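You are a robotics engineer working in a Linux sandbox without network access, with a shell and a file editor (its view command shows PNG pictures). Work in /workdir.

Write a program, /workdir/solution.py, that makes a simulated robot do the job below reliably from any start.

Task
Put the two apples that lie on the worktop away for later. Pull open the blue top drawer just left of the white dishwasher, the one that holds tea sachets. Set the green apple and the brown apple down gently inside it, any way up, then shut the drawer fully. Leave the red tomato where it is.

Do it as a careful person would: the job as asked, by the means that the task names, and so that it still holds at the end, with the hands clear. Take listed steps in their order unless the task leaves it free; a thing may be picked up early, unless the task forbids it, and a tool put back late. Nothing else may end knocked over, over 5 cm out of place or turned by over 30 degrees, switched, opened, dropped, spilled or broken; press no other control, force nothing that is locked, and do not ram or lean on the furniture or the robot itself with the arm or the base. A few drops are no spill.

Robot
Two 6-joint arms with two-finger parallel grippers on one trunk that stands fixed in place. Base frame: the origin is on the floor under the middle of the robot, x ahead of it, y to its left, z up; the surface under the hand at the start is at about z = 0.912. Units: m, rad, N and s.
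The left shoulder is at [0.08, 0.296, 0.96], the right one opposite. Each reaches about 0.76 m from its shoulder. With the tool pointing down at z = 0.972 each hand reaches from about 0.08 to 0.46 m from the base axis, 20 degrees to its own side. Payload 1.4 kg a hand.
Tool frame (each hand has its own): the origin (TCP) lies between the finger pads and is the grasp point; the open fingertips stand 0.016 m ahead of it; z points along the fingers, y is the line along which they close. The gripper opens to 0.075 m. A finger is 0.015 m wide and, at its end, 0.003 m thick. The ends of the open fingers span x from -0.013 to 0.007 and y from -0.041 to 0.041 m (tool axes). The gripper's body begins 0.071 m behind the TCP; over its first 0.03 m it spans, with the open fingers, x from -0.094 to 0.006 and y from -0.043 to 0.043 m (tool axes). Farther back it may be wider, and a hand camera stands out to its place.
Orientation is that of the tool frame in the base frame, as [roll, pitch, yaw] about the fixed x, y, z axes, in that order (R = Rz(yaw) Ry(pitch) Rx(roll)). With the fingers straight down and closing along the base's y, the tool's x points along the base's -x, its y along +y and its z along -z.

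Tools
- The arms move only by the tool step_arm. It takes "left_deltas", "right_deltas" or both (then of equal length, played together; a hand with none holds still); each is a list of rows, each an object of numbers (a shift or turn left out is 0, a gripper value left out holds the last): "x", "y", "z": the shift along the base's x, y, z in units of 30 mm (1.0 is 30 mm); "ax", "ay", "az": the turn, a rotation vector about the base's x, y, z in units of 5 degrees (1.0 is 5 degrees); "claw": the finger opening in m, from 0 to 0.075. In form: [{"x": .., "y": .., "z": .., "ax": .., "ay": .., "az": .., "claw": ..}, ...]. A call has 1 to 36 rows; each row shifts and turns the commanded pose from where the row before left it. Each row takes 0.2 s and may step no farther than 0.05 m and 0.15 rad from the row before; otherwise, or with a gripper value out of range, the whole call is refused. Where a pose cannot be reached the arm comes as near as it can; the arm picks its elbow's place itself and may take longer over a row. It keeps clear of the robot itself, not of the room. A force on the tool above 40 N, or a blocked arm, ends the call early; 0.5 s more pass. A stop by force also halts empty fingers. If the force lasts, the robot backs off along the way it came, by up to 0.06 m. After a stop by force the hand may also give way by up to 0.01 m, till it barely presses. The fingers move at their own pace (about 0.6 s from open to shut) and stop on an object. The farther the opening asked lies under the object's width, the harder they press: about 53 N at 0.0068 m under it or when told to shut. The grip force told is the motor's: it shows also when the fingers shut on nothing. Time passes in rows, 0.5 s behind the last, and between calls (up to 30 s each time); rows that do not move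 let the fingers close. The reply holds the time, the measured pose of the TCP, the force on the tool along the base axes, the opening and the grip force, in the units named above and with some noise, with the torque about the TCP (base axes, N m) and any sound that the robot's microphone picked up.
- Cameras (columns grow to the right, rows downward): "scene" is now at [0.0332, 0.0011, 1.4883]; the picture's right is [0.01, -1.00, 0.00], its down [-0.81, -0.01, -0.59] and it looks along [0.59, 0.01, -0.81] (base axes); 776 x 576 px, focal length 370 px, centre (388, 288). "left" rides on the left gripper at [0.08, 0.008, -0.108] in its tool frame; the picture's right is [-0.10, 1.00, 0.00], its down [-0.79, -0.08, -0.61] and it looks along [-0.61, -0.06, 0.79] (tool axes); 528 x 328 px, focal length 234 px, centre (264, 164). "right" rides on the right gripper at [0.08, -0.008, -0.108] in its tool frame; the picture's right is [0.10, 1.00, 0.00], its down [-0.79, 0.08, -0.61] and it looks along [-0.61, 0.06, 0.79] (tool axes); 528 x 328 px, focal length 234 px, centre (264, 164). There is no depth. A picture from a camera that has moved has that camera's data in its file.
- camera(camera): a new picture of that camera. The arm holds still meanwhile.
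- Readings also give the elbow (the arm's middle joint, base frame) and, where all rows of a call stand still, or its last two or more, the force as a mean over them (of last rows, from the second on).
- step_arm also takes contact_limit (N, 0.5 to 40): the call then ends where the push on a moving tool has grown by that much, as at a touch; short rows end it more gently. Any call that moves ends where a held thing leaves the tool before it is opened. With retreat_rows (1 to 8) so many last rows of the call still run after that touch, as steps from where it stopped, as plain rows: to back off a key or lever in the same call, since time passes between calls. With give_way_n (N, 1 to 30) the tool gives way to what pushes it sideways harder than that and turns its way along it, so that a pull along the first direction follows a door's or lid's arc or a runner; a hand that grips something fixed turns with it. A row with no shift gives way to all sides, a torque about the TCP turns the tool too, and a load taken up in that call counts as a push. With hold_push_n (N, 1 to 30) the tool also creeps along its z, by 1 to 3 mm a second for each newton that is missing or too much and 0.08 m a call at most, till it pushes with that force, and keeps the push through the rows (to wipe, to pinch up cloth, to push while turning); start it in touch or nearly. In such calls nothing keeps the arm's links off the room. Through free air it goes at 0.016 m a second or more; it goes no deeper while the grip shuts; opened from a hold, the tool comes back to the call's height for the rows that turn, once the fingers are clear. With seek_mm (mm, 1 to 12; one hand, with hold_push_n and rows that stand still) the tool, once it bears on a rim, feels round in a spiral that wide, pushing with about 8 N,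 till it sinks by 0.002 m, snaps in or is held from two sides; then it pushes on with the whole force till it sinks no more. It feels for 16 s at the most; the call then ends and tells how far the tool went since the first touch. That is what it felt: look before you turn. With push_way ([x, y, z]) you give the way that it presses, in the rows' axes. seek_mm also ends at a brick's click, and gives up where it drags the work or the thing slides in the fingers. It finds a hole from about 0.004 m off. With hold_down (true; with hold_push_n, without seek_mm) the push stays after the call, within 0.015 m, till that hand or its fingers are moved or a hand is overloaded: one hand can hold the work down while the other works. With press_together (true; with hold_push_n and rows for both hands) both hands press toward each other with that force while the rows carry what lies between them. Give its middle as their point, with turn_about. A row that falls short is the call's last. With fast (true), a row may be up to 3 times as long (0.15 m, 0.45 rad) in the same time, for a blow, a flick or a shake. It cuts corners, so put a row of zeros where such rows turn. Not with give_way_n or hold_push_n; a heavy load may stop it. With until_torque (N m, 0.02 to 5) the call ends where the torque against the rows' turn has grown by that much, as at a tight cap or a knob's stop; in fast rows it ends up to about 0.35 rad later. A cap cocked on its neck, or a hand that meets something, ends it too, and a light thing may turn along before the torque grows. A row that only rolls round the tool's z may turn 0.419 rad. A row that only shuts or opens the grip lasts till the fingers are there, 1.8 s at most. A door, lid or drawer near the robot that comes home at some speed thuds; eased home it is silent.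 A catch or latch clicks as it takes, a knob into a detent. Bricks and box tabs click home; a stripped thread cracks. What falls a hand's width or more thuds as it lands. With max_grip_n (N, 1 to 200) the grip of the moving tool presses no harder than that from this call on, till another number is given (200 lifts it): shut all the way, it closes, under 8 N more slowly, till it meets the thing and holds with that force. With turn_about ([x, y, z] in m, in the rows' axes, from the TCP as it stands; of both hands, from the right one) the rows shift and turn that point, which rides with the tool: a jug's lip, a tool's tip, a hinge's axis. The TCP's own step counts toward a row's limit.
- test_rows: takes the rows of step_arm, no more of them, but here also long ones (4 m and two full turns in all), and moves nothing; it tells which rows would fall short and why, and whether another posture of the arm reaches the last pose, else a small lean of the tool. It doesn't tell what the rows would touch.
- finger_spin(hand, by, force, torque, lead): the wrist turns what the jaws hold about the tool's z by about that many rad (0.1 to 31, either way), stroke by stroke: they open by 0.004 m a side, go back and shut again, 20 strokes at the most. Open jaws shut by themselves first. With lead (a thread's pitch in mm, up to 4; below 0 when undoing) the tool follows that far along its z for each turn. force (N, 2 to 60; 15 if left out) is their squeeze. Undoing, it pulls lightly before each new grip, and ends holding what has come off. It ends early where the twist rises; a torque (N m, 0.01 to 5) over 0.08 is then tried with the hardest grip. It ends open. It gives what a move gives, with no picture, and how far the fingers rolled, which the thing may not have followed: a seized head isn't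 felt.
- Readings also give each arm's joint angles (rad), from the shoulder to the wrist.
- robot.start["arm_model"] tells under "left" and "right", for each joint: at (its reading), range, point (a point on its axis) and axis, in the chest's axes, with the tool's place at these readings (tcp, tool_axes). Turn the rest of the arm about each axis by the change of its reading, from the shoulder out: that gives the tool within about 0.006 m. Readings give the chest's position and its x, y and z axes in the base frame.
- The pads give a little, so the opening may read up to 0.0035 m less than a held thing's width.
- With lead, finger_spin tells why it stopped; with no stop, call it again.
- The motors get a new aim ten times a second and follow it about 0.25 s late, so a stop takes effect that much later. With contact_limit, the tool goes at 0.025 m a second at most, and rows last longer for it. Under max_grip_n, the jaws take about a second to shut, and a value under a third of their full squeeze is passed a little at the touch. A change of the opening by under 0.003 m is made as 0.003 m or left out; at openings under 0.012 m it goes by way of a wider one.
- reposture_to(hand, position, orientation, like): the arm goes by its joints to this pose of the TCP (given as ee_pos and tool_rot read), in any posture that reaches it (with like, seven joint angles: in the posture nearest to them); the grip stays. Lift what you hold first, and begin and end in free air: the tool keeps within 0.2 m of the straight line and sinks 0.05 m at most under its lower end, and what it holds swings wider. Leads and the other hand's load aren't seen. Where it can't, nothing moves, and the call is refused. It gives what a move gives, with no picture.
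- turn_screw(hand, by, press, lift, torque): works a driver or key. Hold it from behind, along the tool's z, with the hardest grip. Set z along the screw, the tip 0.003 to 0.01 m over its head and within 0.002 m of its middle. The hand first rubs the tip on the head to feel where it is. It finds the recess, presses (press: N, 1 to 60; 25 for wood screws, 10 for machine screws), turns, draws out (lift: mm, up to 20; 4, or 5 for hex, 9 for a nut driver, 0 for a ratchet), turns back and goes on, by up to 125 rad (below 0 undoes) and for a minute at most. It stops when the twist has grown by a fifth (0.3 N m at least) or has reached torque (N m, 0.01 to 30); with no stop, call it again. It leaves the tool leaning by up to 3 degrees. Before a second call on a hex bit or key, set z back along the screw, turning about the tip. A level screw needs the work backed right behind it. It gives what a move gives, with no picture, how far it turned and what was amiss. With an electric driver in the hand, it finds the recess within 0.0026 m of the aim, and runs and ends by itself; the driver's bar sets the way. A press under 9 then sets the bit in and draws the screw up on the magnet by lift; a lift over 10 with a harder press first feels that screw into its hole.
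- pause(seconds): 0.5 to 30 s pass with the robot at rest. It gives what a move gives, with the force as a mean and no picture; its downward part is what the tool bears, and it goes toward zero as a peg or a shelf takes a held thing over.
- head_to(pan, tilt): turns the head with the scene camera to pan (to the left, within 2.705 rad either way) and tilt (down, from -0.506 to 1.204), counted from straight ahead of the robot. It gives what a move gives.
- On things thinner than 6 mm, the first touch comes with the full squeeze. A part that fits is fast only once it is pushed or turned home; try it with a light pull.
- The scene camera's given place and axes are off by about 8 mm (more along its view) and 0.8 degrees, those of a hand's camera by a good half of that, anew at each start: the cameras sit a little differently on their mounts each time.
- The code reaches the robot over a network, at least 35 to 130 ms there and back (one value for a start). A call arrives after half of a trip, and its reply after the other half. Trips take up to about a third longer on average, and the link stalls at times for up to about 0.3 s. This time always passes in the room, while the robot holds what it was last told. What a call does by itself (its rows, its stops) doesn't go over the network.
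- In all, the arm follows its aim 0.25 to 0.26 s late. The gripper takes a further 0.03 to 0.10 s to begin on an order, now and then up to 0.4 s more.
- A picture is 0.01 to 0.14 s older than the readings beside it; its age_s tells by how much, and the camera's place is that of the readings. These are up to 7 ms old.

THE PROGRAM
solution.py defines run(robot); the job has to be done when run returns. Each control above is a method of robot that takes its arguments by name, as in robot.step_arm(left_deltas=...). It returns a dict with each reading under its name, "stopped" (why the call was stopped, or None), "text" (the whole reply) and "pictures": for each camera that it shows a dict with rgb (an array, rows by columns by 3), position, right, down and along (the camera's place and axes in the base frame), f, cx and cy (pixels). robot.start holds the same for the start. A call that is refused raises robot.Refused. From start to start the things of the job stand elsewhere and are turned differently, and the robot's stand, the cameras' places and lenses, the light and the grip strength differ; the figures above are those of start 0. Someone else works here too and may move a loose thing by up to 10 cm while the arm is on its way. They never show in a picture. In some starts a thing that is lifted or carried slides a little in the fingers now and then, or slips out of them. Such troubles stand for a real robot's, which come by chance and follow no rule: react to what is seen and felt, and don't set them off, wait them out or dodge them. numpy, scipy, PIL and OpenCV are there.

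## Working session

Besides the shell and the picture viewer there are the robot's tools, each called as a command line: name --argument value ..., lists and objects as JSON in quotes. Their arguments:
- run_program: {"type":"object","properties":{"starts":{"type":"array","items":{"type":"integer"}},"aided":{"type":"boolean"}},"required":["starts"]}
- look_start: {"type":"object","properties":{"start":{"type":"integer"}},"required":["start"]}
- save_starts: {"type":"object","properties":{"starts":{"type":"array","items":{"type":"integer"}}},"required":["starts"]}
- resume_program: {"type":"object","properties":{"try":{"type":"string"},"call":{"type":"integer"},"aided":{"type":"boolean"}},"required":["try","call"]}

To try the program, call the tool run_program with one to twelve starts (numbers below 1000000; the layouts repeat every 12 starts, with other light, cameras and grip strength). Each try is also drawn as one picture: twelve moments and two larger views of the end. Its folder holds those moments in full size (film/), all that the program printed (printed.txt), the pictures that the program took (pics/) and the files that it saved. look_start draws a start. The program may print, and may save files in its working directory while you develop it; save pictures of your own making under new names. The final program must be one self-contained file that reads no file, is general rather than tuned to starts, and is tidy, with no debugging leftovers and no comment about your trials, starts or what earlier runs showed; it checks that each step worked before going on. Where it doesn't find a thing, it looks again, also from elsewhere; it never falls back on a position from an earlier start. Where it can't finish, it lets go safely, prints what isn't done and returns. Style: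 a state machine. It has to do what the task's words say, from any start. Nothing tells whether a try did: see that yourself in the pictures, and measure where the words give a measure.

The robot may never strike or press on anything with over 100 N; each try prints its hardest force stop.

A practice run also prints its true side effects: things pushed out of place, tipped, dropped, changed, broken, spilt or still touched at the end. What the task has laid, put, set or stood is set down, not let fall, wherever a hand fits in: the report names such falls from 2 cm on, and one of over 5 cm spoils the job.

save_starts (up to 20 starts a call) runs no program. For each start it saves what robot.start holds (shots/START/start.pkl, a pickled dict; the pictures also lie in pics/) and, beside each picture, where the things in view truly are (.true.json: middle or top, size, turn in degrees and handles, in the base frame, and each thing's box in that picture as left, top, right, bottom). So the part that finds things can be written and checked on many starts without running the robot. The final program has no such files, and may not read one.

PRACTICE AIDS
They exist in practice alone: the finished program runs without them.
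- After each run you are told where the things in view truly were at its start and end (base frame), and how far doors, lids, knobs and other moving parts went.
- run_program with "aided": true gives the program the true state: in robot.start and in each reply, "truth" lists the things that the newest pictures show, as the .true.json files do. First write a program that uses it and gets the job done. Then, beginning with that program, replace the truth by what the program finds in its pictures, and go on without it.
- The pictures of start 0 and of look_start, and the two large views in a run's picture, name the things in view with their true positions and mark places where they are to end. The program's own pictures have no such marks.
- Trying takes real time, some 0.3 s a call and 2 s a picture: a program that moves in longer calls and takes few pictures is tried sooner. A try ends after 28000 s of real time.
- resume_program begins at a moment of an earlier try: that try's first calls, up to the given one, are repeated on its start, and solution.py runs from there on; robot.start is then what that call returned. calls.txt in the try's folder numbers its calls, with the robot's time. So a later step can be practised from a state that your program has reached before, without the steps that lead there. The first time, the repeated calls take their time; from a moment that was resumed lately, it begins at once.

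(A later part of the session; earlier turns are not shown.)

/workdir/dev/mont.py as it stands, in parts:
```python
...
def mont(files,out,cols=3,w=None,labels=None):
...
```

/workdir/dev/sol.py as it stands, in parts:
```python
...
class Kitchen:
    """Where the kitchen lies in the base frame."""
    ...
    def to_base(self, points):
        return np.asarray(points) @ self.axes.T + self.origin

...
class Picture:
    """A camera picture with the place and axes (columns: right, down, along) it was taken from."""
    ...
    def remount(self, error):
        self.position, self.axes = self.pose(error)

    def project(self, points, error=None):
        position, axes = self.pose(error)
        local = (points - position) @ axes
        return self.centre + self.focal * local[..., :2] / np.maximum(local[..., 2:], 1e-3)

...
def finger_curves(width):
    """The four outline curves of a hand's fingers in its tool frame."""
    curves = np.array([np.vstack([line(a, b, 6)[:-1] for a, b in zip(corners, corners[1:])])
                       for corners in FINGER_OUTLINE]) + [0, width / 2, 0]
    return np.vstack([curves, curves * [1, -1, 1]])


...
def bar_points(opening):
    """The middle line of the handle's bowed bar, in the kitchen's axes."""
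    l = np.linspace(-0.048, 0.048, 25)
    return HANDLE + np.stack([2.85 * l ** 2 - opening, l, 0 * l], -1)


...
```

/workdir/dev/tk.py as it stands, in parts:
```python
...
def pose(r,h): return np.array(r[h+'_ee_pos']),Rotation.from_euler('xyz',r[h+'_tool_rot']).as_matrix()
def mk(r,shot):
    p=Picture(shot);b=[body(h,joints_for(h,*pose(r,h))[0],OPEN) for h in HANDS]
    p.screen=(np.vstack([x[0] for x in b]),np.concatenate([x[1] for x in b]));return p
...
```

```bash
cd /workdir; cut -c1-210 runs/008_start0/log.txt
```

```text
2 survey camera scene None
4 survey camera scene None
6 survey camera scene None
    find_kitchen (array([0.6607, 0.0394, 0.    ]), np.float64(-44.889494579552306), np.float64(0.9897260273972602)) 2.6s
    route (array([-0.4,  0. ,  1.4,  1.2,  0. ,  0. ]), 0.039) 0.0s
8 travel<park<overview t12 l 7 at [-0.2979 -0.111   1.0922] cmd [105.6  -4.   63. ] got [104.2  -2.   59.1] F [3. 3. 2.] w 0.075 0.0   
    route (array([-0.8, -0.3,  1.4,  1.1,  0. ,  0. ]), 0.036) 0.0s
9 travel<park<overview t15 r 12 at [ 0.1159 -0.6685  1.1954] cmd [ 61.6 -15.6 165.4] got [ 62.  -14.8 161. ] F [2. 1. 2.] w 0.075 0.0   
10 overview<survey camera scene [('toaste', [0.211, 0.001, 0.771]), ('greeni', [0.117, -0.249, 0.94]), ('russet', [0.143, -0.358, 0.94])]
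    fruit_on_worktop {'green apple': array([ 0.1172, -0.2513,  0.944 ]), 'brown apple': array([ 0.1442, -0.3613,  0.9439]), 'tomato': array([ 0.308, -0.356,  0.933])} 0.4s
    route (array([-0.63,  0.96,  1.59, -0.33,  0.4 ,  1.68]), 0.015) 0.4s
11 travel<take_handle t20 l 18 at [-0.0419 -0.0408  0.8267] cmd [ 257.7   69.  -273. ] got [ 255.6   70.1 -265.7] F [-7. -1.  4.] w 0.0276 0.1   
12 take_handle t21 l 1 at [-0.0394 -0.0431  0.818 ] cmd [ 2.1 -1.2 -7.3] got [ 2.5 -2.3 -8.7] F [-6. -0.  2.] w 0.0276 0.1   
13 take_handle camera left [('toaste', [0.211, 0.001, 0.771]), ('greeni', [0.117, -0.249, 0.94]), ('russet', [0.143, -0.358, 0.94])]
    hand_mounting (array([-0.3084,  4.5562, 13.857 ]), np.float64(0.8166666666666667)) 0.2s
    handle_offset None 0.0s
14 take_handle t22 l 2 at [-0.0146 -0.0318  0.8086] cmd [ 19.5  16.1 -15.3] got [24.8 11.3 -9.4] F [-7. -2.  3.] w 0.0276 0.1   
15 take_handle t23 l 1 at [-0.0193 -0.0242  0.8051] cmd [-5.3  4.8 -5.9] got [-4.7  7.6 -3.5] F [ 3. -1.  1.] w 0.0276 0.0   
16 take_handle camera left [('toaste', [0.211, 0.001, 0.771]), ('greeni', [0.117, -0.249, 0.94]), ('russet', [0.143, -0.358, 0.94])]
    hand_mounting (array([-0.1382,  8.1182, -2.0417]), np.float64(0.6333333333333333)) 0.3s
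    handle_offset [ 0.01   -0.024  -0.0005] 0.0s
17 take_handle t24 l 2 at [-0.0084 -0.0438  0.7938] cmd [ 14.7 -22.8  -7.4] got [ 10.9 -19.5 -11.3] F [-8.  0.  3.] w 0.0276 0.0   
18 take_handle t25 l 1 at [-0.0038 -0.0482  0.797 ] cmd [ 3.8 -3.2  3.9] got [ 4.7 -4.4  3.2] F [-2. -0.  1.] w 0.0276 0.0   
19 take_handle t26 l 6 at [ 0.0047 -0.0441  0.7936] cmd [ 17.9  13.5 -15. ] got [ 8.5  4.1 -3.4] F [2. 1. 1.] w 0.0276 0.1 {'contact_limit': 10} stopped in row 5 (left hand): the force on the tool changed by as
20 take_handle t27 l 1 at [ 0.0037 -0.0441  0.7935] cmd [-2.  -1.5  1.7] got [-1.   0.  -0.1] F [0. 1. 0.] w 0.0276 0.1   
21 take_handle t28 l 1 at [ 0.005  -0.0446  0.7967] cmd [0. 0. 0.] got [ 1.3 -0.6  3.2] F [ 3. -0.  0.] w 0.0148 53.3 {'max_grip_n': 200}  
22 slide<pull_drawer t30 l 7 at [-0.0464 -0.0452  0.7965] cmd [-60.   0.   0.] got [-51.4  -0.5  -0.2] F [10.  3. -0.] w 0.0131 53.0   
23 slide<pull_drawer t32 l 7 at [-0.1091 -0.0449  0.7955] cmd [-60.  -0.   0.] got [-62.6   0.3  -1. ] F [8. 2. 0.] w 0.0131 53.2   
24 slide<pull_drawer t34 l 7 at [-0.1709 -0.0445  0.7948] cmd [-60.   0.   0.] got [-61.8   0.4  -0.7] F [4. 3. 0.] w 0.0131 52.9   
25 slide<pull_drawer t36 l 7 at [-0.2235 -0.0449  0.7953] cmd [-60.  -0.   0.] got [-52.7  -0.4   0.5] F [ 6.  7. -1.] w 0.0127 53.2   
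26 slide<pull_drawer t38 l 7 at [-0.2921 -0.045   0.7969] cmd [-60.   0.   0.] got [-68.5  -0.1   1.6] F [ 4.  1. -4.] w 0.0099 53.3   
27 overview<choose camera scene [('toaste', [-0.077, 0.002, 0.771]), ('greeni', [0.117, -0.249, 0.94]), ('russet', [0.143, -0.358, 0.94])]
    fruit_on_worktop {'green apple': array([ 0.117 , -0.2509,  0.9439]), 'brown apple': array([ 0.1441, -0.3608,  0.9439]), 'tomato': array([ 0.308, -0.356,  0.933])} 0.4s
    drawer_opening (np.float64(0.29199999999999976), np.float64(0.29705677919964124)) 0.0s
    drawer_spot ('left', array([-0.0301,  0.02  ,  0.783 ]), np.float64(0.026)) 1.6s
    drawer_spot ('right', array([-0.0701, -0.04  ,  0.783 ]), np.float64(0.012)) 0.7s
    route (array([ 0.38,  0.51,  1.13,  1.07, -0.57,  0.88]), 0.048) 0.5s
28 travel<pick t45 r 14 at [ 0.0541 -0.2628  1.0103] cmd [ -58.5  408.3 -187.6] got [ -61.7  405.6 -185.4] F [ -3. -11.  -5.] w 0.075 0.1   
29 pick t46 r 1 at [ 0.0568 -0.2594  1.0081] cmd [ 3.2  2.7 -2.2] got [ 2.7  3.4 -2.2] F [-3. -9. -5.] w 0.075 0.0   
30 pick camera right [('toaste', [-0.077, 0.002, 0.771]), ('greeni', [0.117, -0.249, 0.94]), ('russet', [0.143, -0.358, 0.94])]
    hand_mounting (array([-3.2349, -0.2698,  2.3244]), np.float64(0.9)) 0.2s
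    apple_near (array([ 0.12  , -0.2437,  0.9411]), array([-0.0067,  0.0055,  0.093 ])) 0.1s
31 pick t48 r 4 at [ 0.0903 -0.2482  0.9745] cmd [ 32.1  10.9 -37.2] got [ 33.5  11.2 -33.6] F [-2. -3. -0.] w 0.075 0.0   
32 pick t49 r 1 at [ 0.0898 -0.2474  0.9705] cmd [-1.4 -0.4 -3.6] got [-0.5  0.8 -4. ] F [-4. -9. -3.] w 0.075 0.2   
33 pick camera right [('toaste', [-0.077, 0.002, 0.771]), ('greeni', [0.117, -0.249, 0.94]), ('russet', [0.143, -0.358, 0.94])]
    hand_mounting (array([-3.6029, -0.8456,  2.126 ]), np.float64(0.95)) 0.3s
    apple_near (array([ 0.1209, -0.247 ,  0.9415]), array([-0.0049, -0.0043,  0.042 ])) 0.1s
34 pick t50 r 2 at [ 0.1042 -0.249   0.9561] cmd [ 14.6  -2.1 -16.9] got [ 14.4  -1.6 -14.4] F [-1. -3.  1.] w 0.075 0.0   
35 pick camera right [('toaste', [-0.078, 0.002, 0.771]), ('greeni', [0.117, -0.249, 0.94]), ('russet', [0.143, -0.358, 0.94])]
    apple_near (array([ 0.1223, -0.2469,  0.9405]), array([-0.0038, -0.0007,  0.0237])) 0.1s
36 pick t52 r 4 at [ 0.1205 -0.2462  0.9351] cmd [ 15.6   1.7 -20.4] got [ 16.3   2.8 -21. ] F [-3. -5. -0.] w 0.075 0.0   
37 pick t53 r 1 at [ 0.1201 -0.2469  0.9323] cmd [0. 0. 0.] got [-0.4 -0.7 -2.8] F [-2. -4. -0.] w 0.0621 24.4 {'max_grip_n': 25}  
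38 pick camera right [('toaste', [-0.078, 0.002, 0.771]), ('greeni', [0.117, -0.246, 0.94]), ('russet', [0.143, -0.358, 0.94])]
39 pick t54 r 3 at [ 0.1137 -0.2532  0.9504] cmd [-6.5 -1.  34.4] got [-6.4 -6.4 18.1] F [-4. -8. -4.] w 0.0621 23.6   
40 pick t55 r 2 at [ 0.1115 -0.2473  0.9579] cmd [-0.2  5.3 16.3] got [-2.3  5.9  7.5] F [-0. -1. -4.] w 0.0621 24.1   
41 pick t56 r 1 at [ 0.1125 -0.2458  0.9694] cmd [ 2.1 -0.6  8.8] got [ 1.1  1.5 11.5] F [ 4.  7. -2.] w 0.0621 24.0   
    route (array([ 0.45,  0.88,  0.76,  0.74, -0.21,  0.22]), 0.027) 0.7s
    route (array([ 0.55,  0.97,  0.68,  0.82,  0.2 , -0.24]), 0.029) 0.7s
42 carry t62 r 18 at [-0.0613 -0.0761  0.9504] cmd [-180.   172.9  -33.1] got [-173.8  169.7  -19. ] F [2. 7. 1.] w 0.0621 24.0   
43 carry t63 r 2 at [-0.0698 -0.0726  0.9403] cmd [ -6.2   3.2 -14.1] got [ -8.5   3.6 -10.1] F [-1. -3. -0.] w 0.0621 24.2   
44 carry t64 r 1 at [-0.0677 -0.0735  0.9273] cmd [ 2.3 -0.4 -4. ] got [  2.   -0.9 -13. ] F [ 4. 11.  1.] w 0.0621 23.6   
45 carry t64 r 1 at [-0.0673 -0.0719  0.9364] cmd [0.3 0.6 9. ] got [0.4 1.6 9.1] F [ -3. -11.  -5.] w 0.0621 23.5   
46 carry camera scene [('toaste', [-0.079, 0.002, 0.771]), ('greeni', [-0.063, -0.075, 0.939]), ('russet', [0.143, -0.358, 0.94])]
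47 carry camera right [('toaste', [-0.079, 0.002, 0.771]), ('greeni', [-0.063, -0.075, 0.939]), ('russet', [0.143, -0.358, 0.94])]
48 set_down t67 r 9 at [-0.0676 -0.0504  0.8126] cmd [  -2.1   23.7 -128.7] got [  -0.3   21.6 -123.8] F [ -4. -13.   0.] w 0.0621 24.5   
49 set_down t68 r 1 at [-0.0712 -0.0484  0.8052] cmd [-1.8  2.2 -4.9] got [-3.5  2.  -7.4] F [ -3. -16.  -1.] w 0.0621 24.3   
50 set_down camera scene [('toaste', [-0.079, 0.002, 0.771]), ('greeni', [-0.066, -0.051, 0.808]), ('russet', [0.143, -0.358, 0.94])]
51 set_down t69 r 3 at [-0.0711 -0.0463  0.7948] cmd [ -0.2   2.3 -11.8] got [  0.1   2.1 -10.4] F [ -3. -16.  -0.] w 0.0621 24.1   
52 set_down t70 r 1 at [-0.0707 -0.0434  0.7962] cmd [ 0.  0. -4.] got [0.4 3.  1.4] F [ 1. -1. -0.] w 0.0621 23.7   
53 set_down t71 r 1 at [-0.0704 -0.0435  0.7924] cmd [ 0.  0. -4.] got [ 0.3 -0.1 -3.8] F [-0.  0. -0.] w 0.0621 23.9   
54 set_down t71 r 1 at [-0.0704 -0.0427  0.7882] cmd [ 0.  0. -4.] got [-0.1  0.8 -4.2] F [ 0. -1.  0.] w 0.0621 24.3   
55 set_down t72 r 1 at [-0.0705 -0.0436  0.7826] cmd [ 0.  0. -4.] got [-0.1 -0.9 -5.6] F [-1.  1.  1.] w 0.0621 24.3   
56 set_down t73 r 1 at [-0.0708 -0.0435  0.7788] cmd [ 0.  0. -4.] got [-0.3  0.1 -3.8] F [ -2. -11.   0.] w 0.0621 23.5   
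57 set_down t74 r 1 at [-0.0706 -0.0427  0.7772] cmd [ 0.  0. -4.] got [ 0.2  0.8 -1.6] F [-1. -2.  0.] w 0.0621 24.4   
58 set_down t74 r 1 at [-0.0702 -0.0414  0.7765] cmd [ 0.  0. -4.] got [ 0.4  1.3 -0.7] F [-0. -4.  1.] w 0.0621 23.7   
59 set_down t75 r 1 at [-0.0696 -0.0392  0.7762] cmd [ 0.  0. -4.] got [ 0.6  2.2 -0.3] F [-2. -8.  2.] w 0.0621 23.6   
60 set_down camera scene [('toaste', [-0.079, 0.002, 0.771]), ('greeni', [-0.065, -0.042, 0.779]), ('russet', [0.143, -0.358, 0.94])]
61 set_down t76 r 1 at [-0.0692 -0.0368  0.7762] cmd [0. 0. 0.] got [0.4 2.4 0. ] F [0. 0. 1.] w 0.075 0.0   
62 set_down t78 r 7 at [-0.0722 -0.0559  0.8065] cmd [  0.  -15.2  51.1] got [ -3.  -19.1  30.3] F [ 1.  1. -2.] w 0.075 0.0   
63 set_down t80 r 3 at [-0.0693 -0.0523  0.8284] cmd [ 3.   3.9 20.8] got [ 2.9  3.6 21.9] F [-1. -4. -2.] w 0.075 0.0   
64 set_down camera right [('toaste', [-0.079, 0.002, 0.771]), ('greeni', [-0.065, -0.042, 0.779]), ('russet', [0.143, -0.358, 0.94])]
65 set_down t82 r 8 at [-0.0693 -0.0714  0.9399] cmd [  1.8 -20.7 107.9] got [ -0.  -19.1 111.5] F [-1.  0. -3.] w 0.075 0.1   
    route (array([-0.8, -0.3,  1.4,  1.1,  0. ,  0. ]), 0.015) 1.6s
66 travel<park<overview t88 r 22 at [ 0.1202 -0.6667  1.2037] cmd [ 184.8 -598.   259.9] got [ 189.5 -595.3  263.8] F [-2. -1. -6.] w 0.075 0.1   
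67 overview<choose camera scene [('toaste', [-0.079, 0.002, 0.771]), ('greeni', [-0.065, -0.043, 0.779]), ('russet', [0.143, -0.358, 0.94])]
    fruit_on_worktop {'brown apple': array([ 0.1443, -0.3612,  0.9439]), 'tomato': array([ 0.308, -0.356,  0.933])} 0.4s
    drawer_opening (np.float64(0.2939999999999997), np.float64(0.29705677919964124)) 0.0s
    drawer_spot ('left', array([-0.1301,  0.04  ,  0.783 ]), np.float64(0.017)) 1.7s
    drawer_spot ('right', array([-0.1701, -0.04  ,  0.783 ]), np.float64(0.012)) 0.7s
    route (array([ 0.21,  0.21,  1.55,  0.98, -0.59,  1.17]), 0.048) 0.4s
68 travel<pick t95 r 11 at [ 0.0812 -0.3596  1.0158] cmd [ -36.   309.4 -195.5] got [ -39.   307.1 -187.9] F [1. 3. 2.] w 0.075 0.1   
69 pick t96 r 1 at [ 0.0839 -0.3576  1.0069] cmd [ 3.   2.3 -7.6] got [ 2.7  2.  -8.9] F [-1. -1. -0.] w 0.075 0.2   
70 pick camera right [('toaste', [-0.079, 0.002, 0.771]), ('greeni', [-0.066, -0.042, 0.779]), ('russet', [0.143, -0.358, 0.94])]
    apple_near (array([ 0.1482, -0.3563,  0.9407]), array([-0.0054,  0.0061,  0.092 ])) 0.1s
71 pick t97 r 4 at [ 0.1178 -0.3525  0.9751] cmd [ 33.1   4.  -36.4] got [ 34.    5.2 -31.8] F [-0.  1.  2.] w 0.075 0.0   
72 pick t98 r 1 at [ 0.1168 -0.3539  0.9699] cmd [-0.9 -1.2 -4.6] got [-1.  -1.4 -5.2] F [-1.  1.  2.] w 0.075 0.0   
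73 pick camera right [('toaste', [-0.079, 0.002, 0.771]), ('greeni', [-0.066, -0.042, 0.779]), ('russet', [0.143, -0.358, 0.94])]
    apple_near (array([ 0.1605, -0.3611,  0.9329]), array([-0.0107, -0.0023,  0.0566])) 0.1s
74 pick t99 r 3 at [ 0.1448 -0.3596  0.9464] cmd [ 27.2  -5.2 -24.8] got [ 28.   -5.7 -23.5] F [-1. -0.  2.] w 0.075 0.1   
75 pick camera right [('toaste', [-0.079, 0.002, 0.771]), ('greeni', [-0.066, -0.042, 0.779]), ('russet', [0.143, -0.358, 0.94])]
    apple_near (array([ 0.1536, -0.3606,  0.9384]), array([-0.0017, -0.0002,  0.0118])) 0.1s
76 pick t100 r 2 at [ 0.1497 -0.3594  0.9357] cmd [  6.4   0.3 -12.6] got [  4.9   0.2 -10.7] F [-1.  1.  4.] w 0.075 0.1   
77 pick t102 r 1 at [ 0.1509 -0.3589  0.9349] cmd [0. 0. 0.] got [ 1.2  0.5 -0.8] F [-2. -2.  2.] w 0.0619 24.9 {'max_grip_n': 25}  
78 pick camera right [('toaste', [-0.08, 0.002, 0.771]), ('greeni', [-0.066, -0.042, 0.779]), ('russet', [0.143, -0.358, 0.94])]
79 pick t103 r 3 at [ 0.1428 -0.3647  0.9485] cmd [-6.6  0.3 34.4] got [-8.1 -5.9 13.6] F [-1. -2. -4.] w 0.0619 25.0   
80 pick t104 r 2 at [ 0.1428 -0.3568  0.9653] cmd [ 1.5  6.1 20.8] got [ 0.   7.9 16.8] F [-0. -1. -4.] w 0.0619 24.8   
    route (array([0.39, 0.84, 0.85, 0.67, 0.01, 0.25]), 0.025) 0.1s
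    route (array([0.69, 0.91, 0.8 , 0.77, 0.21, 0.  ]), 0.029) 1.1s
81 carry t111 r 25 at [-0.1606 -0.0744  0.9472] cmd [-306.4  284.5  -28.8] got [-303.4  282.4  -18.1] F [ 0.  1. -0.] w 0.0619 24.8   
82 carry t112 r 1 at [-0.1624 -0.0713  0.9339] cmd [ -3.    2.1 -10.7] got [ -1.8   3.  -13.3] F [-1. -5. -3.] w 0.0619 24.7   
83 carry camera scene [('toaste', [-0.08, 0.002, 0.771]), ('greeni', [-0.066, -0.042, 0.779]), ('russet', [-0.155, -0.077, 0.933])]
84 carry camera right [('toaste', [-0.08, 0.002, 0.771]), ('greeni', [-0.066, -0.042, 0.779]), ('russet', [-0.155, -0.077, 0.933])]
85 set_down t114 r 9 at [-0.1696 -0.0495  0.812 ] cmd [  -7.1   23.2 -126.1] got [  -7.2   21.9 -121.9] F [ 0. -6. -0.] w 0.0619 24.8   
86 set_down t115 r 1 at [-0.1699 -0.0481  0.8064] cmd [ 0.2  1.3 -4.2] got [-0.4  1.3 -5.6] F [ -1. -13.   0.] w 0.0619 24.5   
87 set_down camera scene [('toaste', [-0.08, 0.002, 0.771]), ('greeni', [-0.066, -0.042, 0.779]), ('russet', [-0.162, -0.054, 0.805])]
88 set_down t116 r 3 at [-0.1697 -0.0473  0.7951] cmd [ -0.5   2.2 -11.8] got [  0.3   0.8 -11.3] F [ -1. -11.  -1.] w 0.0619 24.6   
89 set_down t117 r 1 at [-0.1695 -0.045   0.7947] cmd [ 0.  0. -4.] got [ 0.1  2.3 -0.4] F [ 0. -9.  0.] w 0.0619 24.3   
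90 set_down t118 r 1 at [-0.1694 -0.0441  0.793 ] cmd [ 0.  0. -4.] got [ 0.1  0.9 -1.7] F [-0. -5.  0.] w 0.0619 24.2   
91 set_down t119 r 1 at [-0.1695 -0.0454  0.7859] cmd [ 0.  0. -4.] got [-0.1 -1.3 -7.1] F [-0. -3. -0.] w 0.0619 23.8   
92 set_down t120 r 1 at [-0.1689 -0.0437  0.7856] cmd [ 0.  0. -4.] got [ 0.6  1.8 -0.3] F [ 2.  8. -0.] w 0.0619 24.7   
93 set_down t120 r 1 at [-0.1694 -0.0438  0.7816] cmd [ 0.  0. -4.] got [-0.6 -0.1 -4. ] F [-0. -1.  0.] w 0.0619 24.8   
94 set_down t121 r 1 at [-0.1693 -0.042   0.7806] cmd [ 0.  0. -4.] got [ 0.1  1.8 -1. ] F [1. 3. 1.] w 0.0619 24.7   
95 set_down t122 r 1 at [-0.1694 -0.041   0.78  ] cmd [ 0.  0. -4.] got [-0.1  1.  -0.6] F [ 0. -3.  2.] w 0.0619 24.4   
96 set_down t123 r 1 at [-0.1689 -0.0391  0.7796] cmd [ 0.  0. -4.] got [ 0.5  1.9 -0.4] F [ -2. -12.   3.] w 0.0619 24.8   
97 set_down camera scene [('toaste', [-0.08, 0.002, 0.771]), ('greeni', [-0.066, -0.042, 0.779]), ('russet', [-0.162, -0.046, 0.779])]
98 set_down t124 r 1 at [-0.1692 -0.0389  0.7798] cmd [0. 0. 0.] got [-0.3  0.1  0.2] F [-0. -5.  3.] w 0.0749 0.1   
99 set_down t126 r 7 at [-0.1699 -0.0565  0.8015] cmd [  0.7 -12.9  47.7] got [ -0.7 -17.6  21.7] F [ 0. -0. -2.] w 0.0749 0.1   
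100 set_down t127 r 4 at [-0.1692 -0.0502  0.83  ] cmd [ 1.4  4.7 26. ] got [ 0.6  6.3 28.5] F [ 2. 15. -1.] w 0.0749 0.0   
101 set_down camera right [('toaste', [-0.08, 0.002, 0.771]), ('greeni', [-0.066, -0.042, 0.779]), ('russet', [-0.161, -0.046, 0.779])]
102 set_down t129 r 8 at [-0.1635 -0.0703  0.9337] cmd [  5.6 -22.  106.5] got [  5.8 -20.1 103.7] F [-0. -1. -4.] w 0.0749 0.0   
    route (array([-0.8, -0.3,  1.4,  1.1, -0. , -0. ]), 0.048) 2.0s
103 travel<park<overview t137 r 23 at [ 0.1174 -0.6678  1.2132] cmd [ 279.  -599.   266.1] got [ 280.8 -597.5  279.5] F [ 2. -0.  2.] w 0.0749 0.0   
104 overview<choose camera scene [('toaste', [-0.08, 0.002, 0.771]), ('greeni', [-0.066, -0.042, 0.779]), ('russet', [-0.162, -0.046, 0.779])]
    fruit_on_worktop {'tomato': array([ 0.308, -0.356,  0.933])} 0.2s
    drawer_opening (np.float64(0.2949999999999997), np.float64(0.29705677919964124)) 0.0s
105 slide<push_drawer t142 l 23 at [-0.0316 -0.0461  0.8007] cmd [270.  -0.   0.] got [263.   -1.1   4.1] F [-11.  -3.   5.] w 0.0076 53.2   
106 slide<push_drawer t144 l 8 at [-0.0053 -0.0449  0.8015] cmd [30.  0.  0.] got [26.3  1.2  0.8] F [-12.  -3.   5.] w 0.0072 53.3   
107 slide<push_drawer t145 l 2 at [-0.005  -0.0447  0.8016] cmd [ 4. -0.  0.] got [0.4 0.2 0.1] F [-16.  -3.   7.] w 0.0072 52.5   
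108 slide<push_drawer t146 l 2 at [-0.0044 -0.0451  0.8014] cmd [ 4. -0.  0.] got [ 0.6 -0.4 -0.2] F [-23.  -6.  10.] w 0.007 53.0   
109 slide<push_drawer t147 l 2 at [-0.0041 -0.045   0.8017] cmd [4. 0. 0.] got [0.3 0.1 0.3] F [-19.  -8.   9.] w 0.007 53.4   
110 slide<push_drawer t148 l 2 at [-0.0038 -0.045   0.8019] cmd [ 4. -0.  0.] got [ 0.4 -0.1  0.2] F [-21.  -7.   9.] w 0.007 53.4   
111 slide<push_drawer t149 l 2 at [-0.0033 -0.0449  0.8022] cmd [ 4. -0.  0.] got [0.4 0.1 0.3] F [-24.  -7.  11.] w 0.007 52.8   
112 slide<push_drawer t150 l 3 at [-0.0041 -0.045   0.8026] cmd [-10.  -0.   0.] got [-0.8 -0.1  0.4] F [-5. -7.  6.] w 0.007 53.2   
113 let_go_of_handle<push_drawer t151 l 1 at [ 0.0024 -0.0473  0.7963] cmd [0. 0. 0.] got [ 6.6 -2.3 -6.3] F [-13.  -4.   9.] w 0.0272 0.0   
114 let_go_of_handle<push_drawer t153 l 6 at [-0.0129 -0.0643  0.815 ] cmd [-23.5 -18.1  29.7] got [-15.3 -16.9  18.7] F [ 6.  1. -2.] w 0.0279 0.0   
    route (array([-0.4, -0. ,  2.2, -0. , -0. ,  0. ]), -0.012) 0.7s
115 travel<park<overview t158 l 19 at [-0.2154 -0.0821  0.9586] cmd [-205.4  -17.1  136.3] got [-202.6  -17.9  143.6] F [-1. -1. -1.] w 0.0745 0.0   
116 overview<push_drawer camera scene [('toaste', [0.211, 0.001, 0.771]), ('greeni', [0.225, -0.043, 0.779]), ('russet', [0.131, -0.047, 0.779])]
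    drawer_opening (np.float64(0.007999999999999985), 0.0) 0.0s
```

View /workdir/runs/008_start0/film.png

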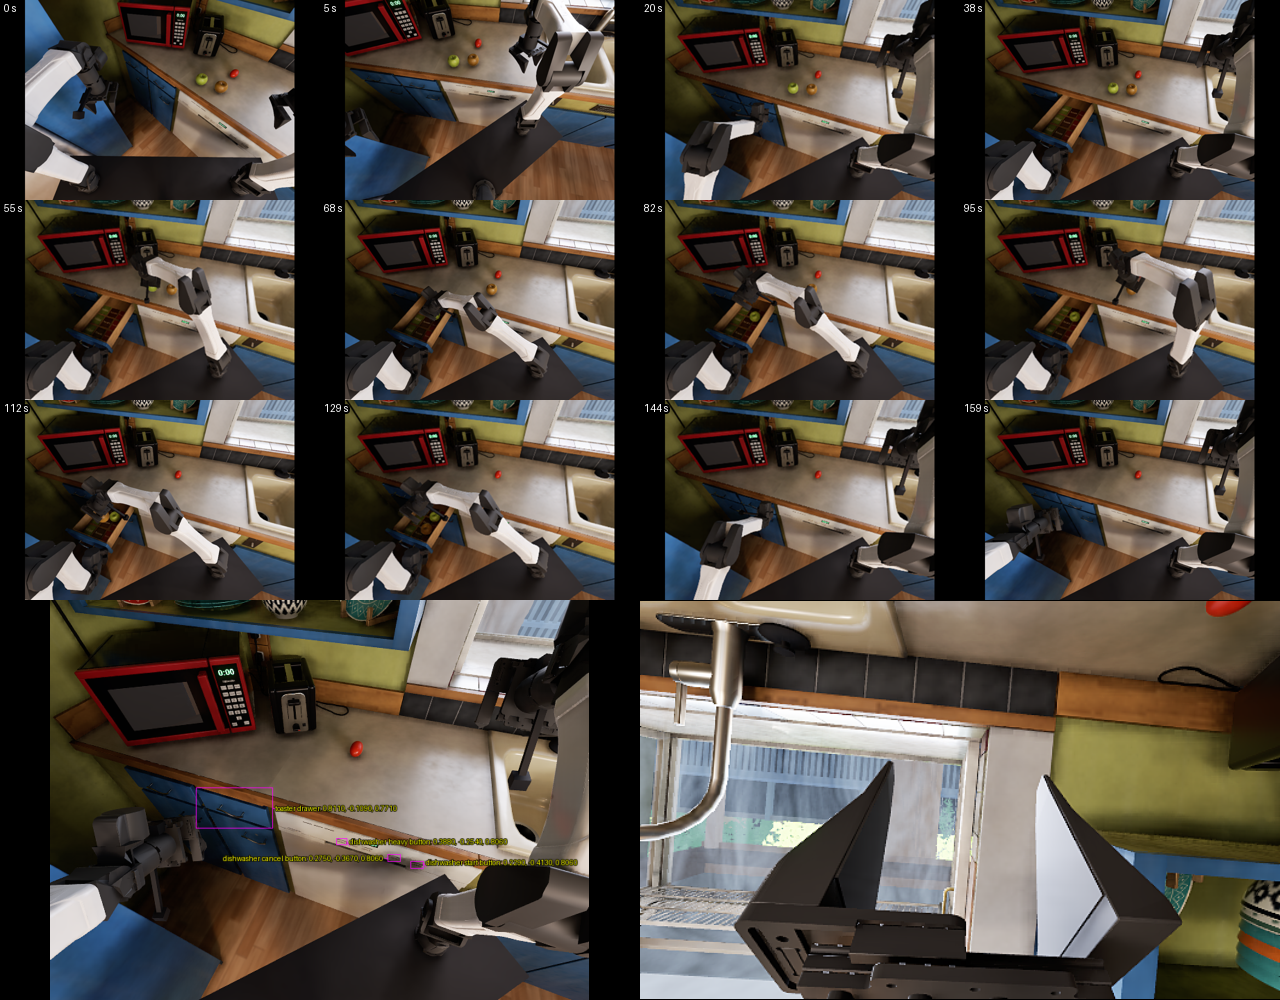

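```bash
cd /workdir/dev; cat > lp.py <<'E'
from tk import *
def load(run):
    out=[]
    for e in pickle.load(open(glob.glob(f'/workdir/runs/{run}*/pics.pkl')[0] if '/' not in run else run,'rb')):
        if e['kitchen'] is None: continue
        e['k']=Kitchen(*e['kitchen'][0][:2],e['kitchen'][1]);out.append(e)
    for e in out:
        p=mk(e['readings'],e['shot']) if e['camera']=='scene' else Picture(e['shot'])
        e['raw']=Picture(e['shot']);p.remount(out[-1]['mounting'][e['camera']]);e['p']=p
    return out
def show(p,scale=1,gamma=0.6,pts=(),crop=None):
    im=cv2.resize((255*(p.rgb/255)**gamma).astype('u1'),None,fx=scale,fy=scale,interpolation=cv2.INTER_CUBIC)
    for i,P in enumerate(pts):
        for u in np.reshape(P,(-1,2)): cv2.circle(im,tuple(((u+.5)*scale).round().astype(int)),1,[(255,0,255),(0,255,255),(255,255,0)][i%3],-1)
    if crop is not None:
        u,r=crop;u=(np.array(u)*scale).astype(int);r=int(r*scale);im=np.pad(im,((r,r),(r,r),(0,0)))[u[1]:u[1]+2*r,u[0]:u[0]+2*r]
    return np.ascontiguousarray(im)
E
cat > t6.py <<'E'
from lp import *
E=load('008');ims=[];lab=[]
for e in E:
    p=e['p'];k=e['k'];h=e['camera']
    if e['n'] in (13,16):
        t,R=pose(e['readings'],h);ims.append(show(p,1,0.5,[p.project(k.to_base(bar_points(0))),p.project(t+finger_curves(e['readings'][h+'_width'])@R.T)]));lab.append(e['tag'])
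    if e['n'] in (30,35,38,47,64,70,73,75,84,101):
        ims.append(show(p,1,0.8));lab.append(e['tag'])
mont(ims,'m1.png',3,None,lab)
ims=[show(e['p'],3,0.6,crop=(e['p'].project(e['k'].to_base([-0.1 if e['n'] not in(10,116) else 0,0,0.8])),75)) for e in E if e['n'] in (10,27,46,60,67,83,104,116)]
mont(ims,'m2.png',4)
E
python3 t6.py
```

```text
(no output)
```

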